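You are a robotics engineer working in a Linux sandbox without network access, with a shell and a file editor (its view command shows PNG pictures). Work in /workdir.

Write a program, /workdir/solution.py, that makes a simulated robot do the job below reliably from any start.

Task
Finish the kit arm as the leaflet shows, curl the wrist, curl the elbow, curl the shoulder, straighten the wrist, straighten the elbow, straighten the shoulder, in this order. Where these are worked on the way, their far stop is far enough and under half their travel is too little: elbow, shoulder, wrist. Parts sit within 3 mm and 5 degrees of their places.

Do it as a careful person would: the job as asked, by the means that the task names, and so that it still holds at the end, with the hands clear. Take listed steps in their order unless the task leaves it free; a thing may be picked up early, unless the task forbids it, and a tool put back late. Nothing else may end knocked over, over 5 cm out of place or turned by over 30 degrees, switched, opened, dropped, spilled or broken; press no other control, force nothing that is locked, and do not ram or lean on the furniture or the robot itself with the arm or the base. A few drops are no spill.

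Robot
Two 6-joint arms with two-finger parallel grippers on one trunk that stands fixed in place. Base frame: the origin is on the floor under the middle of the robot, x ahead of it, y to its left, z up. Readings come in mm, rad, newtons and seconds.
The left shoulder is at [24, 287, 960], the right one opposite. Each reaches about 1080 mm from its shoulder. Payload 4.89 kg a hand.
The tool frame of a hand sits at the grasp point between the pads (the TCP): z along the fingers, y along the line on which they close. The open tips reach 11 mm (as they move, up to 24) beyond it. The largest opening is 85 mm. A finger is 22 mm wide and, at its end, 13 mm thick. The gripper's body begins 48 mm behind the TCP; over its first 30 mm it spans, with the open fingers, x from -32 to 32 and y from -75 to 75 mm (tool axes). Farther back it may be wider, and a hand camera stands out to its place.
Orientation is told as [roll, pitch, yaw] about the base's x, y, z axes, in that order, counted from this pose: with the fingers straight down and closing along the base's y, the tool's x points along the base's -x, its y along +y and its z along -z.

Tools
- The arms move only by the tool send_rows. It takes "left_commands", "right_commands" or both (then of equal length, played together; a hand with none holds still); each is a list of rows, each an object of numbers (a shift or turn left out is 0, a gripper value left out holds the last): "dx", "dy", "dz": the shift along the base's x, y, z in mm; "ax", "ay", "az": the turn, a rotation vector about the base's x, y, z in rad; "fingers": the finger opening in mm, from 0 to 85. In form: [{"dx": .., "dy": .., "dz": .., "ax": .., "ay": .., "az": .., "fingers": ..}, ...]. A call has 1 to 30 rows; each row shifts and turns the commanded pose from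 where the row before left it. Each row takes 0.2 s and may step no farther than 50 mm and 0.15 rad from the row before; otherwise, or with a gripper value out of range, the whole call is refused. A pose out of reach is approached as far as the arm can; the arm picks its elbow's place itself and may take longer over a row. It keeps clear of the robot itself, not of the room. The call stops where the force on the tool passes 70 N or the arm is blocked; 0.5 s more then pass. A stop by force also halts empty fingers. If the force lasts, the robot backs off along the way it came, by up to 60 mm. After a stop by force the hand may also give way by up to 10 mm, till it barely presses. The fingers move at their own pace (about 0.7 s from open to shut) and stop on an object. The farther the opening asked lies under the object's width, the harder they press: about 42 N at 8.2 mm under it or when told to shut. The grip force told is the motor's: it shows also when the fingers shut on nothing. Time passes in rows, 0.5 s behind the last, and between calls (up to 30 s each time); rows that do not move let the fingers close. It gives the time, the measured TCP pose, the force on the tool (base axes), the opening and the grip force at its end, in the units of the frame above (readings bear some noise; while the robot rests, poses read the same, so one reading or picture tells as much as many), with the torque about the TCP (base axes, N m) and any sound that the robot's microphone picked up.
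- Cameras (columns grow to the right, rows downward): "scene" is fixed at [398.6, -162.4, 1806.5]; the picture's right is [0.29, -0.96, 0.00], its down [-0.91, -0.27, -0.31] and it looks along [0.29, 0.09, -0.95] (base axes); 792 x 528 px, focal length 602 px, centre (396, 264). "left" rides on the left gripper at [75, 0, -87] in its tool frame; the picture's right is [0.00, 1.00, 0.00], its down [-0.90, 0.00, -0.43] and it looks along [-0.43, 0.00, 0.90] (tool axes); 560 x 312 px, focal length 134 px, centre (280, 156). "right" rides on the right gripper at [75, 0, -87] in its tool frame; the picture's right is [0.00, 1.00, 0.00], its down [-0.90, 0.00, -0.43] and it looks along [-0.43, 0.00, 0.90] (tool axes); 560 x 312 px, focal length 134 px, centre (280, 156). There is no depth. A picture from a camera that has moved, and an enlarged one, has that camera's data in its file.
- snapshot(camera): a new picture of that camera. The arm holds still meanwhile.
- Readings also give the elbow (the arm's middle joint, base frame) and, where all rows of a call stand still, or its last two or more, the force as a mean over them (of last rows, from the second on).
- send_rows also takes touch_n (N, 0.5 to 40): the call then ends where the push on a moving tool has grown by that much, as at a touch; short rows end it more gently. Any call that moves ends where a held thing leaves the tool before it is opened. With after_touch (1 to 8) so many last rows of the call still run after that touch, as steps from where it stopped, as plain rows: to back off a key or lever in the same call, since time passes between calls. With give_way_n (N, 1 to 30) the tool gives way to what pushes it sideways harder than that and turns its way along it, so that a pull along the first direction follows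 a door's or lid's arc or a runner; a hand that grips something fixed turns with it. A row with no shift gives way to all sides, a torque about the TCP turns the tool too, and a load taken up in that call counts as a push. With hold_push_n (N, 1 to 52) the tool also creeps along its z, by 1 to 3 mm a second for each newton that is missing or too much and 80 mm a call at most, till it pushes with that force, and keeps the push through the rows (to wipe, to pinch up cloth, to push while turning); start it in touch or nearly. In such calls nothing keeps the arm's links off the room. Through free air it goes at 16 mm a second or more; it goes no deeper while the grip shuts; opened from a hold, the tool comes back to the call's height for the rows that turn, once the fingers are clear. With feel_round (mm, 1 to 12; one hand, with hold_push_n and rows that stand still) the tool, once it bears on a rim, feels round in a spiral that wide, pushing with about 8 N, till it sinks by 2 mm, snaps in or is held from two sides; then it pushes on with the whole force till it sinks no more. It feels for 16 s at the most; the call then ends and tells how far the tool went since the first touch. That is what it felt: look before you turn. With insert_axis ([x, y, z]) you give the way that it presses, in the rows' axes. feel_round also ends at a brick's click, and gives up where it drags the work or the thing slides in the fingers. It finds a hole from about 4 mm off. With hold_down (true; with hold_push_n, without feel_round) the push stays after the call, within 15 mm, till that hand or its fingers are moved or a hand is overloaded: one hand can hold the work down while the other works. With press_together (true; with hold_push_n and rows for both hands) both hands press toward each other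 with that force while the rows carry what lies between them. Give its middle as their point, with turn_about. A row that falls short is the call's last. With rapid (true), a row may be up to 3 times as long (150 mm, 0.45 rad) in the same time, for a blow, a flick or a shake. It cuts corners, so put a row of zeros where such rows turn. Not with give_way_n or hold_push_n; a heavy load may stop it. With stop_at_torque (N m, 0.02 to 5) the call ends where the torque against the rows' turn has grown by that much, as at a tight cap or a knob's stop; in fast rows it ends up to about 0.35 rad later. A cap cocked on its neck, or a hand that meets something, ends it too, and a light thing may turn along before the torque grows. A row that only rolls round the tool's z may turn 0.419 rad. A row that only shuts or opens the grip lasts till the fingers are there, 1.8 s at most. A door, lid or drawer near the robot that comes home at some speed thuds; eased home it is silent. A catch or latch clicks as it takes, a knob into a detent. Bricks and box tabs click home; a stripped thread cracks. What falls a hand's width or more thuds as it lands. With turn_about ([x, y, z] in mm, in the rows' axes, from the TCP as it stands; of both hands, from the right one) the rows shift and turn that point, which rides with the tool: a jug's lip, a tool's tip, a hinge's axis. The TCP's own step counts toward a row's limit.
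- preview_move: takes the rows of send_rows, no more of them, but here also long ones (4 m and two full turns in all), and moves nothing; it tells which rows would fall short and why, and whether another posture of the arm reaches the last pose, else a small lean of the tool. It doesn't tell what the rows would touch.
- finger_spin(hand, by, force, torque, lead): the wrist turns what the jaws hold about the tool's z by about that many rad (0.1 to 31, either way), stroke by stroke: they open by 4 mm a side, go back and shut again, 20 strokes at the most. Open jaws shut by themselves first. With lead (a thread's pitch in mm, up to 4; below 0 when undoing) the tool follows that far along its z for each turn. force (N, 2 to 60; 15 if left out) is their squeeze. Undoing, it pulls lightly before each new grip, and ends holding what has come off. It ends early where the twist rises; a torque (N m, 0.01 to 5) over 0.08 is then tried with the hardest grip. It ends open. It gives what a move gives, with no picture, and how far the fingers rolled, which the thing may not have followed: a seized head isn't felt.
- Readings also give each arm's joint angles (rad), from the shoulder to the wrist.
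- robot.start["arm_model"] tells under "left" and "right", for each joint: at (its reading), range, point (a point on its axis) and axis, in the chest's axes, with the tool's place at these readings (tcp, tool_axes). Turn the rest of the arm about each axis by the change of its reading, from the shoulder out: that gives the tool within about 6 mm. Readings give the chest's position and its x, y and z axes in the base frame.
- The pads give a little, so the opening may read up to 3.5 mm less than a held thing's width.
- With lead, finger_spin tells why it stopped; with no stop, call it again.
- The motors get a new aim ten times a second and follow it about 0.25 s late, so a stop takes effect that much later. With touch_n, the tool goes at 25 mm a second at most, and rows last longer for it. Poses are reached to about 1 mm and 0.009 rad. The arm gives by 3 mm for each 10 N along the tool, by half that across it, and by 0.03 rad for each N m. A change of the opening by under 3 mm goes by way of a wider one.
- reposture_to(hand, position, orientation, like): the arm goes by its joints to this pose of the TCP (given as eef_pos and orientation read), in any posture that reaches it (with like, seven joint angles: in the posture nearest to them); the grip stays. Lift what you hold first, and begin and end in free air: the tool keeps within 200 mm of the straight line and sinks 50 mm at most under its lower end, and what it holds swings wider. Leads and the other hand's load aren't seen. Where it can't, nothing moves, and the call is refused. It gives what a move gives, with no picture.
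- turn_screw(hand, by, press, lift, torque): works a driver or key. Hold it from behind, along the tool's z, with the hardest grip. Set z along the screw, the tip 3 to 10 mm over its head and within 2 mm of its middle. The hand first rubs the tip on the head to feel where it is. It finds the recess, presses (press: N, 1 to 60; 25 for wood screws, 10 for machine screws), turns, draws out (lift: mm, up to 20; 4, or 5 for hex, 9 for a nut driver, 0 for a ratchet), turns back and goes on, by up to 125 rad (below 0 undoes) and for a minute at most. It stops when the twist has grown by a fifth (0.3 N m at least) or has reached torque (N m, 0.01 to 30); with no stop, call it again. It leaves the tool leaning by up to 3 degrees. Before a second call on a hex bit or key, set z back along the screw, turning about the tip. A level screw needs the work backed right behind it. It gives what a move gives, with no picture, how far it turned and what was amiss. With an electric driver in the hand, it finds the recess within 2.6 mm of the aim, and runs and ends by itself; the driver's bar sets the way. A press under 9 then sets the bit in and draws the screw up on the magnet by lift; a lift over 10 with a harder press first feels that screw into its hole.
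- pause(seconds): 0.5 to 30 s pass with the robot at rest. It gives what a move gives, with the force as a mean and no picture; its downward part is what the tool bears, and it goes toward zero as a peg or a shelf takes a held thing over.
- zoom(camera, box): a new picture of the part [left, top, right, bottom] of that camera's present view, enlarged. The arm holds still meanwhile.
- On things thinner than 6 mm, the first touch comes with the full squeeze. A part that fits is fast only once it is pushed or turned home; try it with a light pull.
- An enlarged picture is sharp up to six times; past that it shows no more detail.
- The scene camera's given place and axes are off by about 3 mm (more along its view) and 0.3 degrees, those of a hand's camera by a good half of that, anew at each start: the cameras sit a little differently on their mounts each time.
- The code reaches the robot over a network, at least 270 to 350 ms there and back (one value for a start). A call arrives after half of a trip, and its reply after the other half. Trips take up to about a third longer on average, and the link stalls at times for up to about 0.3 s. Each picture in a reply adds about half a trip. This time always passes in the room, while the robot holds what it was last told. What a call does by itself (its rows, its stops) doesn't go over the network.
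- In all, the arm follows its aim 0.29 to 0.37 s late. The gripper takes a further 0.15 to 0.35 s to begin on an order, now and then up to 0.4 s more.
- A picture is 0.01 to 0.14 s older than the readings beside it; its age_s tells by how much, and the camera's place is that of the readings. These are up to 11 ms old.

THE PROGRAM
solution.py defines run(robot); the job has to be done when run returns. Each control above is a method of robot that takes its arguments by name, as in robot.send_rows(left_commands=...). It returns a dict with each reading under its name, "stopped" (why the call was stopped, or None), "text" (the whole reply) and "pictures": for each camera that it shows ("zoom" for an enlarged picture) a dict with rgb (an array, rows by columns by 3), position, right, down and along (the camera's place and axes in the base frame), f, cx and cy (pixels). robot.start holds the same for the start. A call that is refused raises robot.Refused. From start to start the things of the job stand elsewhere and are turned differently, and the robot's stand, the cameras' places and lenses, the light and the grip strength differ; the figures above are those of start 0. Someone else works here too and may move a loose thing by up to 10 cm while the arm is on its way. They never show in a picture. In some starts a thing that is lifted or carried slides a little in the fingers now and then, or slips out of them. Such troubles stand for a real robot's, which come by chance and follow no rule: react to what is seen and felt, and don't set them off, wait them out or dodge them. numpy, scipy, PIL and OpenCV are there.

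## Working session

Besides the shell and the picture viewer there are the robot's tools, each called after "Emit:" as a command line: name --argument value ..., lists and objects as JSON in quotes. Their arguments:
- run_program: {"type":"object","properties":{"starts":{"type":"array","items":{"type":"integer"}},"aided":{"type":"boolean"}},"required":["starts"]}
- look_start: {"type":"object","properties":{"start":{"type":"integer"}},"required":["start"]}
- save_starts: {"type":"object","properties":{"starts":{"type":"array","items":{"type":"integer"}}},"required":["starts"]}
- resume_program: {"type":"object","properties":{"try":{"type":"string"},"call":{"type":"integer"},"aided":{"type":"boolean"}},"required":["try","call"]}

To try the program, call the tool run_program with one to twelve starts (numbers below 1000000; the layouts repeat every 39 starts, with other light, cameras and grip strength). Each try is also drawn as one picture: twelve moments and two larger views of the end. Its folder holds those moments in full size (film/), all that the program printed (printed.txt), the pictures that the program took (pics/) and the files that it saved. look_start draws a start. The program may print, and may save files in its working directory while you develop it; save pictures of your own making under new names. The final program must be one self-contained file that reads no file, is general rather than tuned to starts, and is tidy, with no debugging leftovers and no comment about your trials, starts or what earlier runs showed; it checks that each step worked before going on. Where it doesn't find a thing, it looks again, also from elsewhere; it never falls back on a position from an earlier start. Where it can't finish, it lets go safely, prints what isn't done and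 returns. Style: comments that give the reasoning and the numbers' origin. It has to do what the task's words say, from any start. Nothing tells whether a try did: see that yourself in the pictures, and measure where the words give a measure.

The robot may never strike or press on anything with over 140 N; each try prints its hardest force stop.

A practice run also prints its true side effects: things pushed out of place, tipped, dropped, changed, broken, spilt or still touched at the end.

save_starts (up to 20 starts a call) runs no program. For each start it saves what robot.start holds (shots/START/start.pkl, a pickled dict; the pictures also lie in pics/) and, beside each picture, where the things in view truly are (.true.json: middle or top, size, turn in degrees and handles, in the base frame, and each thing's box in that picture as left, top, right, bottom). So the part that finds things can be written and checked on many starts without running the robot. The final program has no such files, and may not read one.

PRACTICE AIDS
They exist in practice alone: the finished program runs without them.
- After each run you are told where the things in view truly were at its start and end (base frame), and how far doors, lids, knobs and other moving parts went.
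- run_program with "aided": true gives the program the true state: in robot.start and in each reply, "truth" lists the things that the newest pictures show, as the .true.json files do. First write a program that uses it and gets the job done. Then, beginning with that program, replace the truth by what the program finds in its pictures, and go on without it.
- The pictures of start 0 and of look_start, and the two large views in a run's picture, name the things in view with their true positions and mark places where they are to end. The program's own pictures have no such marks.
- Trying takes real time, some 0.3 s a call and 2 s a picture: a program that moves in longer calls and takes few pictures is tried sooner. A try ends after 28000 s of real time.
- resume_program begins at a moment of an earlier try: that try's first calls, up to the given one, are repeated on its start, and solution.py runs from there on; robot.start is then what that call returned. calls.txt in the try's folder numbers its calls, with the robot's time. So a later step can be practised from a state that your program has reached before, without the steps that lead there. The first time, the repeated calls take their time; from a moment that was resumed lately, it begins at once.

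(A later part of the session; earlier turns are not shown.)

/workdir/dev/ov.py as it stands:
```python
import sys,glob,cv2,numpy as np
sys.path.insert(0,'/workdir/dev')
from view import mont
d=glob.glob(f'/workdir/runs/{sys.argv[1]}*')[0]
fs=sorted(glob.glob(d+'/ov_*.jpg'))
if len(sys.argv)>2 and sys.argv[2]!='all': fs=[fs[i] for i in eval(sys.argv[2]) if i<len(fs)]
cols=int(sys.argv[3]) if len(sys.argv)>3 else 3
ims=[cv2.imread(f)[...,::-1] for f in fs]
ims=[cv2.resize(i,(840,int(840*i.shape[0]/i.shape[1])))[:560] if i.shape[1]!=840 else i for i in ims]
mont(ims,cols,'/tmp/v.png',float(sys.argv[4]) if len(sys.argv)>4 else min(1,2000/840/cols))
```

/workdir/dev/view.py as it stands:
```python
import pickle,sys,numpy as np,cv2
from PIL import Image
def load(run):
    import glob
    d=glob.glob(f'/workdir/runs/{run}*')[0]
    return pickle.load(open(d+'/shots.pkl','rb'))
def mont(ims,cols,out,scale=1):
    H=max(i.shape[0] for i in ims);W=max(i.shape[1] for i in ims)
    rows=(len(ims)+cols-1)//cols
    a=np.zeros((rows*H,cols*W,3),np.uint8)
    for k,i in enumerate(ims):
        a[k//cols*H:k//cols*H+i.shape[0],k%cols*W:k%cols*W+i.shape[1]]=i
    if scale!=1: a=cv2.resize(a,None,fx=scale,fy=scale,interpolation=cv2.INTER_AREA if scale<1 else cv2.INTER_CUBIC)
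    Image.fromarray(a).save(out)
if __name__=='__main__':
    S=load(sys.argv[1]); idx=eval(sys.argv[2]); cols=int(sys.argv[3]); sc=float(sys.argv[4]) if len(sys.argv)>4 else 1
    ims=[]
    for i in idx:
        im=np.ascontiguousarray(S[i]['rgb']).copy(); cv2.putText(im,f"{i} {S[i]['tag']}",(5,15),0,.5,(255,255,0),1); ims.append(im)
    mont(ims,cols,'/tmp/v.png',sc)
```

```bash
cd /workdir; awk -F'[][ ]' '($2>=31 && $2<=57) || ($2>=131 && $2<=170)' /tmp/l.txt | grep '\]     \.' | cut -c1-190; python dev/ov.py 015 "[0,1,2,3,4,5,6,7,8,9,10,11]" 4; ls runs/015_start2/ov* | wc -l
```

```text
[32 132s]     . l 10 {'touch_n': 6}  [532.1, 80.3, 777.6] F [0.0, 0.2, -0.3] T [0.01, -0.01, 0.0] gap 49.2 0.0  
[33 133s]     . l 1   [531.1, 80.1, 774.8] F [-0.6, 0.0, 0.8] T [0.04, -0.02, 0.0] gap 49.2 0.1  
[34 135s]     . l 1   [531.2, 80.2, 774.7] F [0.4, 0.7, 0.1] T [0.03, -0.03, 0.0] gap 49.2 0.1  
[35 136s]     . l 1   [531.7, 79.5, 773.0] F [0.8, -0.8, 1.0] T [-0.01, 0.01, 0.02] gap 49.2 0.2  
[36 137s]     . l 1   [531.6, 79.3, 773.9] F [0.8, 0.3, 0.2] T [-0.01, 0.0, 0.01] gap 49.2 0.1  
[37 138s]     . l 1   [531.6, 79.5, 772.8] F [-0.4, 0.6, 0.0] T [0.01, 0.04, 0.01] gap 49.2 0.1  
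[38 139s]     . l 1   [531.1, 80.3, 773.8] F [0.3, 0.4, 0.0] T [0.0, 0.04, 0.0] gap 49.2 0.1  
[39 141s]     . l 3  0.0 [531.2, 80.3, 774.0] F [-0.7, -0.5, 1.3] T [-0.02, -0.01, -0.04] gap 37.1 41.1  
[40 144s]     . l 7   [530.4, 79.0, 835.5] F [-0.7, 0.8, -1.3] T [0.0, -0.01, -0.01] gap 37.1 40.7  
[41 151s]     . l 26   [746.1, 41.0, 834.2] F [0.0, 0.4, -0.1] T [-0.01, 0.01, 0.0] gap 37.1 40.8  
[42 153s]     . l 4   [745.8, 39.6, 804.0] F [-0.2, -0.2, -0.4] T [-0.04, 0.0, 0.01] gap 37.1 41.0  
[44 156s]     . l 3   [745.4, 40.8, 791.8] F [-0.5, 0.7, -1.3] T [0.04, -0.03, 0.01] gap 37.1 40.9  
[45 157s]     . l 1   [747.3, 41.8, 793.5] F [0.1, 0.2, -1.0] T [0.0, 0.0, -0.01] gap 37.1 40.7  
[46 158s]     . l 1   [745.6, 42.5, 792.7] F [0.1, 0.2, -0.7] T [0.0, -0.02, 0.01] gap 37.1 40.9  
[47 159s]     . l 1   [746.1, 41.4, 792.9] F [-0.1, -0.8, -0.8] T [-0.02, 0.0, -0.02] gap 37.1 41.0  
[48 161s]     . l 1   [745.6, 42.2, 793.5] F [-0.1, -0.1, -1.6] T [0.01, 0.02, 0.02] gap 37.1 41.1  
[49 162s]     . l 1   [746.2, 43.0, 792.7] F [0.7, -0.7, -1.0] T [0.04, -0.02, 0.01] gap 37.1 41.1  
[50 163s]     . l 1   [745.9, 41.2, 792.6] F [-0.3, 0.2, -0.4] T [-0.02, 0.0, 0.02] gap 37.1 40.6  
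[51 164s]     . l 1   [745.9, 41.5, 793.1] F [-0.4, -0.3, -1.4] T [-0.01, 0.01, 0.04] gap 37.1 41.2  
[52 165s]     . l 2   [746.9, 42.1, 790.4] F [-0.8, -0.2, -0.5] T [0.01, 0.0, 0.0] gap 37.1 41.2  
[53 167s]     . l 2   [746.3, 42.9, 787.9] F [-0.2, -0.1, -0.8] T [0.0, -0.02, 0.01] gap 37.1 41.0  
[54 168s]     . l 2   [746.5, 42.6, 783.9] F [1.1, 0.7, 0.1] T [0.0, -0.01, -0.06] gap 37.1 40.5  
[55 169s]     . l 1   [746.5, 42.6, 783.6] F [-0.1, -0.1, -0.8] T [-0.02, -0.03, 0.01] gap 37.1 40.8  
[56 170s]     . l 1   [746.6, 42.6, 783.5] F [-0.3, -0.1, -1.5] T [0.0, 0.01, 0.01] gap 37.1 40.4  
[57 172s]     . l 1   [746.6, 42.6, 783.5] F [0.3, 0.4, -0.8] T [-0.03, -0.01, -0.01] gap 37.1 41.0  
[131 311s]     . l 7   [595.8, 108.8, 836.1] F [0.3, -0.7, -0.3] T [0.04, 0.0, -0.02] gap 11.8 41.1  
[132 316s]     . l 16   [640.0, -7.2, 1057.6] F [0.1, 0.4, -0.6] T [-0.01, 0.0, 0.03] gap 11.8 41.0  
[133 317s]     . l 1   [640.1, -7.1, 1057.6] F [0.0, -0.2, -0.4] T [0.0, 0.0, -0.01] gap 11.8 40.5  
[135 321s]     . l 3   [642.0, -5.3, 1047.3] F [-0.1, 0.4, -0.7] T [0.0, -0.02, 0.03] gap 11.8 40.9  
[136 322s]     . l 1   [642.0, -5.2, 1047.1] F [0.2, 0.3, 0.6] T [0.0, 0.01, -0.01] gap 11.8 40.9  
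[137 323s]     . l 1   [642.6, -5.1, 1048.9] F [0.0, 0.2, -0.2] T [-0.03, 0.02, 0.01] gap 11.8 40.8  
[138 324s]     . l 1   [641.4, -5.0, 1048.0] F [-0.6, 0.5, 0.6] T [-0.01, 0.07, -0.02] gap 11.8 40.9  
[139 326s]     . l 1   [642.3, -4.3, 1048.9] F [-0.1, 0.2, 0.8] T [-0.01, -0.02, -0.01] gap 11.8 41.1  
[140 327s]     . l 1   [642.3, -5.4, 1048.9] F [-0.1, 0.3, 0.1] T [0.0, 0.02, 0.02] gap 11.8 41.1  
[141 328s]     . l 1   [642.2, -5.7, 1047.6] F [-0.3, -1.1, 0.3] T [0.02, 0.04, 0.0] gap 11.8 40.8  
[142 329s]     . l 1   [643.0, -4.9, 1047.8] F [-0.6, -0.1, 0.1] T [-0.05, -0.02, -0.03] gap 11.8 40.1  
[143 331s]     . l 3   [642.6, -4.2, 1044.9] F [0.6, -0.8, -1.1] T [-0.01, 0.01, 0.03] gap 11.8 40.2  
[144 332s]     . l 3   [642.3, -4.4, 1042.5] F [-0.4, -0.5, 0.0] T [0.02, 0.02, 0.01] gap 11.8 40.5  
[145 334s]     . l 3   [642.8, -4.7, 1039.4] F [0.9, -0.7, 0.0] T [-0.04, -0.02, 0.01] gap 11.8 41.2  
[146 335s]     . l 3   [642.3, -5.3, 1036.1] F [0.2, 0.3, -0.1] T [-0.02, 0.0, -0.01] gap 11.8 40.2  
[147 337s]     . l 3   [642.4, -5.2, 1034.1] F [0.5, -0.5, 0.3] T [0.0, -0.04, -0.01] gap 11.8 40.8  
[148 338s]     . l 3   [642.4, -5.1, 1033.7] F [-0.8, 0.5, 8.6] T [0.03, -0.02, 0.03] gap 11.8 40.8  
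[149 340s]     . l 3   [642.3, -5.1, 1033.7] F [0.7, -1.5, 12.8] T [0.01, -0.09, 0.01] gap 11.8 40.4  
[150 341s]     . l 1   [642.3, -5.0, 1033.8] F [1.8, -2.3, 4.5] T [-0.04, -0.06, 0.0] gap 11.8 41.1  
[151 343s]     . l 3   [642.2, -5.0, 1035.2] F [1.7, -2.9, -0.6] T [-0.07, -0.06, 0.01] gap 11.8 40.8  
[152 344s]     . l 1   [642.5, -4.9, 1033.9] F [0.3, -0.2, 1.2] T [0.0, 0.01, -0.02] gap 11.8 40.5  
[153 346s]     . l 6   [642.0, -4.8, 1051.3] F [0.1, -0.9, -0.2] T [0.0, -0.02, 0.0] gap 11.8 40.7  
[155 349s]     . l 1   [644.0, -3.8, 1047.3] F [1.1, -0.3, 0.4] T [-0.03, 0.0, 0.01] gap 11.8 40.9  
[156 350s]     . l 1   [643.6, -4.0, 1048.5] F [-1.3, 0.8, -0.9] T [-0.01, -0.01, 0.01] gap 11.8 40.6  
[157 351s]     . l 1   [644.7, -3.3, 1049.5] F [-0.2, 0.6, -0.5] T [0.02, 0.0, 0.02] gap 11.8 40.5  
[158 353s]     . l 1   [644.7, -3.5, 1048.1] F [0.1, -0.1, 0.3] T [0.02, 0.0, -0.01] gap 11.8 40.9  
[159 354s]     . l 1   [644.0, -3.9, 1048.2] F [0.9, 0.5, -1.0] T [0.0, -0.01, 0.0] gap 11.8 40.2  
[160 355s]     . l 1   [644.0, -3.8, 1049.0] F [0.6, -0.5, 0.9] T [-0.02, 0.01, 0.03] gap 11.8 41.0  
[161 356s]     . l 1   [644.0, -3.8, 1049.0] F [-0.5, -0.2, -0.2] T [-0.04, 0.02, -0.03] gap 11.8 40.7  
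[162 357s]     . l 1   [644.7, -3.3, 1049.1] F [0.1, -1.1, -0.5] T [0.02, 0.03, -0.02] gap 11.8 40.7  
[163 359s]     . l 2   [644.2, -2.4, 1046.0] F [0.2, 0.4, 0.0] T [0.03, 0.03, -0.02] gap 11.8 40.2  
[164 360s]     . l 2   [644.8, -3.4, 1043.2] F [0.6, -0.5, 2.2] T [-0.03, 0.02, -0.01] gap 11.8 40.8  
[165 361s]     . l 2   [645.0, -3.2, 1043.1] F [-0.6, 0.1, 8.9] T [0.08, -0.05, -0.02] gap 11.8 41.1  
[166 363s]     . l 2   [644.9, -3.4, 1043.0] F [0.6, 0.6, 11.3] T [0.14, -0.12, -0.03] gap 11.8 41.2  
[167 364s]     . l 2   [644.8, -3.1, 1042.9] F [0.8, -2.0, 17.7] T [0.07, -0.16, -0.03] gap 11.8 40.6  
[168 365s]     . l 1   [645.1, -3.0, 1043.2] F [0.1, -0.1, 4.2] T [0.04, -0.04, 0.0] gap 11.8 41.3  
[169 367s]     . l 4   [643.7, -3.4, 1050.9] F [-0.1, -0.5, 0.1] T [0.0, 0.0, 0.01] gap 11.8 40.7  
92
```

View /tmp/v.png

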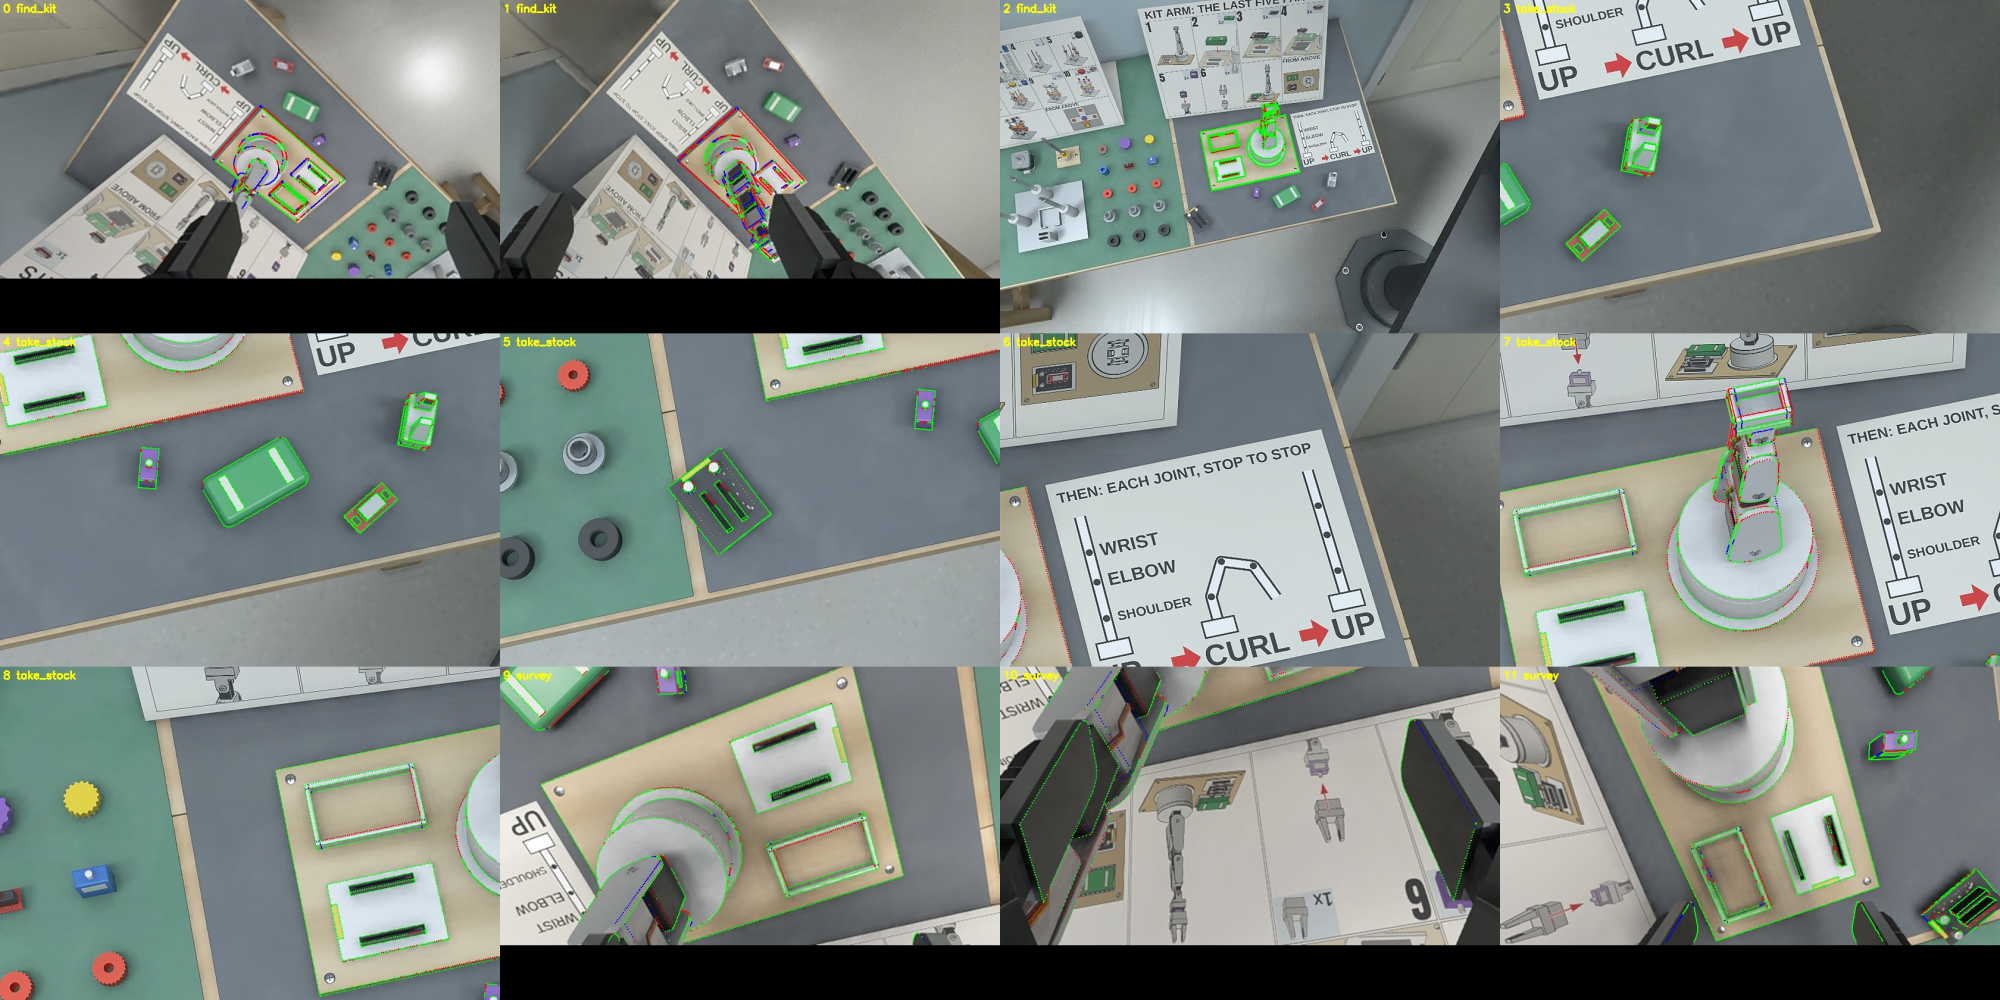

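```bash
cd /workdir; wc -l src/*.py; cat src/a_frames.py src/b_shapes.py
```

```text
   69 src/a_frames.py
  174 src/b_shapes.py
  101 src/c2_scan.py
  159 src/c_vision.py
   83 src/d_arm.py
   66 src/e_hand.py
  216 src/f_plan.py
  533 src/g_job.py
   48 src/t1.py
   11 src/t2.py
   68 src/t3.py
   85 src/t4.py
   27 src/t5.py
   14 src/t6.py
   50 src/t_base.py
  113 src/t_dev.py
 1817 total
"""Finishes the kit arm and works its three joints from stop to stop.

Things are found by sliding their outlines over the pictures, and measured by fitting their edges.
Grips and paths are chosen by trying many against a model of the robot and of what stands around it.
"""
import itertools
import math
from collections import namedtuple

import cv2
import numpy as np
from scipy.spatial import ConvexHull
from scipy.spatial.transform import Rotation

DEG = math.pi / 180
inv = np.linalg.inv
norm = np.linalg.norm


class Trouble(Exception):
    """A step did not work; the text tells what was seen or felt."""


# ---------------------------------------------------------------- frames
# A pose is a 4 x 4 matrix. Lengths are in mm, angles in rad.

def shift(x=0., y=0., z=0.):
    pose = np.eye(4)
    pose[:3, 3] = x, y, z
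    return pose


def turn(x=0., y=0., z=0.):
    pose = np.eye(4)
    pose[:3, :3] = Rotation.from_rotvec([x, y, z]).as_matrix()
    return pose


def carry(pose, points):
    return np.asarray(points, float) @ pose[:3, :3].T + pose[:3, 3]


def moved(pose, by):
    """The pose shifted along the base's axes."""
    return shift(*by) @ pose


def step_between(a, b):
    """Shift and rotation vector, in the base's axes, that take pose a to pose b."""
    return b[:3, 3] - a[:3, 3], Rotation.from_matrix(b[:3, :3] @ a[:3, :3].T).as_rotvec()


def near(a, b, distance, angle):
    way, spin = step_between(a, b)
    return norm(way) < distance and norm(spin) < angle


def line(a, b, stride, swing=.13, fewest=1):
    """Poses from a (left out) to b, at most stride mm and swing rad apart."""
    way, spin = step_between(a, b)
    count = max(fewest, math.ceil(norm(way) / stride), math.ceil(norm(spin) / swing))
    share = np.arange(1, count + 1)[:, None] / count
    poses = np.tile(np.eye(4), (count, 1, 1))
    poses[:, :3, :3] = Rotation.from_rotvec(share * spin).as_matrix() @ a[:3, :3]
    poses[:, :3, 3] = a[:3, 3] + share * way
    return list(poses)


FINGERS_DOWN = turn(y=math.pi)     # the tool's axes at orientation [0, 0, 0]

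# ---------------------------------------------------------------- shapes

def rect(x, y, length, width, z):
    return [(x + a * length / 2, y + b * width / 2, z) for a, b in ((-1, -1), (1, -1), (1, 1), (-1, 1))]


def block(x, y, length, width, low, high):
    return rect(x, y, length, width, low) + rect(x, y, length, width, high)


def circle(radius, corners):
    return [(radius * math.cos(a), radius * math.sin(a)) for a in np.arange(corners) * 2 * math.pi / corners]


def drum(x, y, radius, low, high, corners=20):
    return [(x + a, y + b, z) for a, b in circle(radius, corners) for z in (low, high)]


def walls(x, y, length, width, thick, low, high):
    return [solid for s in (-1, 1) for solid in (
        block(x + s * (length - thick) / 2, y, thick, width, low, high),
        block(x, y + s * (width - thick) / 2, length, thick, low, high))]


def cheeks(inner, outer, *ends):
    """The two side plates of a link; each end is a disc (height, radius) about the x axis."""
    return [[(s * x, a, z + b) for z, radius in ends for a, b in circle(radius, 20) for x in (inner, outer)]
            for s in (-1, 1)]


def pillow(length, width, height, radius):
    """A block with all its edges rounded."""
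    ball = np.array([v for v in itertools.product((0, .42, 1), repeat=3) if max(v) == 1])
    core = np.array([length, width, height]) / 2 - radius
    corner = core + radius * ball / norm(ball, axis=1)[:, None]
    return np.vstack([corner * signs for signs in itertools.product((-1, 1), repeat=3)]) + [0, 0, height / 2]


class Shape:
    """Convex solids and flat marks on them, with points sampled along all their edges."""

    def __init__(self, solids, marks=(), spacing=1.):
        self.solids = [np.array(solid, float) for solid in solids]
        self.marks = [np.array(mark, float) for mark in marks]
        self.planes = []
        edges = []
        for corners in self.solids:
            hull = ConvexHull(corners)
            self.planes.append(np.unique(hull.equations.round(5), axis=0))
            for face, k in itertools.product(range(len(hull.simplices)), range(3)):
                other = hull.neighbors[face, k]
                sides = hull.equations[[face, other], :3]
                if face < other and sides[0] @ sides[1] < .9999:
                    edges.append((*corners[np.delete(hull.simplices[face], k)], sides))
        for corners in self.marks:                   # listed anticlockwise, seen from outside
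            out = np.cross(corners[1] - corners[0], corners[2] - corners[1])
            edges += [(a, b, np.array([out, out]) / norm(out)) for a, b in zip(corners, np.roll(corners, -1, 0))]
        samples = []
        for a, b, sides in edges:
            length = norm(b - a)
            count = max(1, round(length / spacing))
            samples += [(a + (b - a) * (k + .5) / count, (b - a) / length, sides, length / count / spacing)
                        for k in range(count)]
        self.points, self.tangents, self.sides, self.weights = map(np.array, zip(*samples))
        # An edge that bends by under 35 degrees belongs to a round face and shows only as an outline.
        bend = (self.sides[:, 0] * self.sides[:, 1]).sum(1)
        self.sharp = (bend < math.cos(35 * DEG)) | (bend > .99995)
        # The box around the shape reaches down to the origin: pins too thin to draw stand there.
        corners = np.vstack(self.solids)
        self.low, self.high = corners.min(0).clip(None, [np.inf, np.inf, 0]), corners.max(0)
        self.middle, self.size = (self.low + self.high) / 2, self.high - self.low
        self.bounds = np.array([(solid.min(0), solid.max(0)) for solid in self.solids])
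        self.box = np.array(list(itertools.product(*np.linspace(self.low, self.high, 4).T)))

    def hides(self, eye, points):
        """Which of the points lie behind a solid, seen from the eye (all in the shape's frame)."""
        hidden = np.zeros(len(points), bool)
        for planes in self.planes:
            out = points @ planes[:, :3].T + planes[:, 3] + .15       # a point on a face is outside
            rate = (eye - points) @ planes[:, :3].T + 1e-9
            cross = -out / rate
            hidden |= np.where(rate < 0, cross, 0).max(1) < np.where(rate > 0, cross, 1).min(1).clip(None, 1)
        return hidden

    def distance(self, points, radii):
        """How far each ball is from the shape (below 0: in it); beyond 25 mm, from the box around it."""
        def from_box(low, high, points):
            out = np.maximum(np.maximum(low - points, points - high), 0)
            return np.sqrt(np.einsum("...i,...i", out, out))

        gaps = from_box(self.low, self.high, points) - radii
        close = gaps < 25
        if close.any():
            points, radii = points[close], radii[close]
            each = from_box(self.bounds[:, None, 0], self.bounds[:, None, 1], points) - radii
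            for k in np.flatnonzero(each.min(1) < 25):
                beyond = (self.planes[k][:, :3] @ points.T + self.planes[k][:, 3:]).max(0)
                each[k] = np.where(beyond < 0, beyond - radii, np.maximum(each[k], beyond - radii))
            gaps[close] = each.min(0)
        return gaps

    def edges_seen(self, eye):
        """Which samples show as an edge from the eye (in the shape's frame)."""
        sight = eye - self.points
        facing = (self.sides * sight[:, None]).sum(2) / norm(sight, axis=1)[:, None]
        seen = np.where(self.sharp, facing.max(1) > .1, facing.prod(1) < 0)
        seen[seen] = ~self.hides(eye, self.points[seen])
        return seen


class Thing:
    """A shape at a pose, told in the frame of its parent: another thing, a hand, or the base (None)."""

    def __init__(self, shape, pose, parent=None, screened=True):
        self.shape, self.pose, self.parent = shape, pose, parent
        self.known = True
        self.screened = screened                     # whether the fingers may hide it
        self.doubt = 0.                              # mm of room that the fingers leave it beyond the usual

    def world(self, view=None):
        return self.pose if self.parent is None else self.parent.world(view) @ self.pose

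    def attach(self, parent):
        self.pose, self.parent = inv(parent.world()) @ self.world(), parent

    def corners(self):
        return carry(self.world(), self.shape.box)

    def rides_on(self, other):
        return self is other or isinstance(self.parent, Thing) and self.parent.rides_on(other)


# The kit's sizes were measured in close pictures taken from many sides.
# Kit frame: origin on the table under the arm, x along the joints' axes and away from the
# table's front edge, y toward the end of the plate that carries the tray.
PLATE = Shape(
    [block(0, 45, 159.7, 229.8, 0, 6.5), block(-35, 105, 53.6, 71.7, 6.5, 9.6)]      # plate, white board
    + [block(-35 + s * 18, 105, 4.5, 43.5, 9.6, 18.1) for s in (-1, 1)]               # its two sockets
    + walls(40, 105, 44.1, 75.1, 3, 6.5, 15.1)                                        # battery tray
    + [drum(0, 0, 50, 6.5, 10.2, 48), drum(0, 0, 42.9, 10.2, 55.4, 48), block(0, 0, 33, 19, 55.4, 95)],
    [rect(-35, 139, 24, 4, 9.7)], spacing=1.5)                                        # yellow mark
# Each link has its origin on its own pivot and stands upright along z.
UPPER_ARM = Shape(cheeks(18.5, 22, (0, 17), (59, 12))
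                  + [block(0, 0, 37, 25, 27, 56), block(0, 0, 23.4, 17.3, 56, 94)], spacing=1.5)
FOREARM = Shape(cheeks(13, 16, (0, 11), (44, 9))
                + [block(0, 0, 26, 16, 20, 53), block(0, 0, 14, 11.5, 53, 76.5)], spacing=1.5)
CUP = Shape(cheeks(8.4, 11, (0, 6.9), (8, 6.9)) + [block(0, 0, 22.3, 29.7, 12.6, 17.5)]
            + walls(0, 0, 19.1, 29.8, 3, 17.5, 26.9), spacing=.7)
# Each loose part has its origin under its middle, x along its length and z up as it is mounted.
BATTERY = Shape([pillow(68, 37, 19, 5.3)], [rect(s * 20, 0, 6.1, 27.15, 19.2) for s in (-1, 1)])
BOARD = Shape([block(0, 0, 59.7, 45.8, 8.5, 10.1)]
              + [solid for s in (-1, 1) for solid in (
                  block(6, s * 6.35, 31.8, 4.6, 10.1, 18.7),                          # sockets
                  drum(-20.1, s * 11, 3.9, 10.1, 18),                                 # capacitors
                  block(0, s * 18, 40.6, 2.5, 6, 8.5))],                              # pin strips
              [rect(-27.9, 0, 3.4, 24.1, 10.6)])                                      # yellow strip
RECEIVER = Shape([block(0, 0, 36, 16, 8.5, 10.1), block(0, 0, 17.7, 9.9, 10.1, 15.1)]
                 + [block(s * 14.1, 0, 4, 6, 10.1, 11.1) for s in (-1, 1)], spacing=.7)
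SERVO = Shape([block(0, 0, 23, 12.25, 0, 25.4), drum(0, 0, 2.5, 25.4, 31.3)],
              [[(s * x, -s * 6.2, z) for x, z, _ in rect(0, 17.6, 16.2, 9.2, 0)] for s in (-1, 1)], spacing=.7)
CLAW = Shape([block(0, 0, 30.2, 19.1, 0, 13.9), block(0, 0, 34.3, 19.2, 13.9, 23)]
             + [solid for s in (-1, 1) for solid in (
                 rect(s * 11.6, 0, 8.9, 11.8, 23) + rect(s * 9.1, 0, 4.2, 8.2, 52),
                 block(s * 6.9, 0, 1, 7, 40.3, 51.6))], spacing=.7)

# What the hands keep off, in the kit frame and with some 10 mm to spare: the table, the wall behind
# it, the leaflet that leans back in front of that wall, and the tall work at the next place.
FURNITURE = Shape([block(55, 450, 570, 1520, -700, 0), block(520, 0, 400, 3000, -700, 1500),
                   rect(215, 0, 220, 520, 0) + rect(255, 0, 140, 520, 275), block(55, 800, 570, 760, 0, 330)],
                  spacing=500)
NEIGHBOURS = Shape([block(55, 345, 570, 150, 0, 42)], spacing=500)                    # its small parts
# The robot's trunk and the feet of its arms, in the base frame and with 30 mm to spare.
TRUNK = Shape([block(-50, 0, 500, 1100, 0, 880)] + [drum(60, y, 100, 880, 1040, 12) for y in (-420, 420)], spacing=500)
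```

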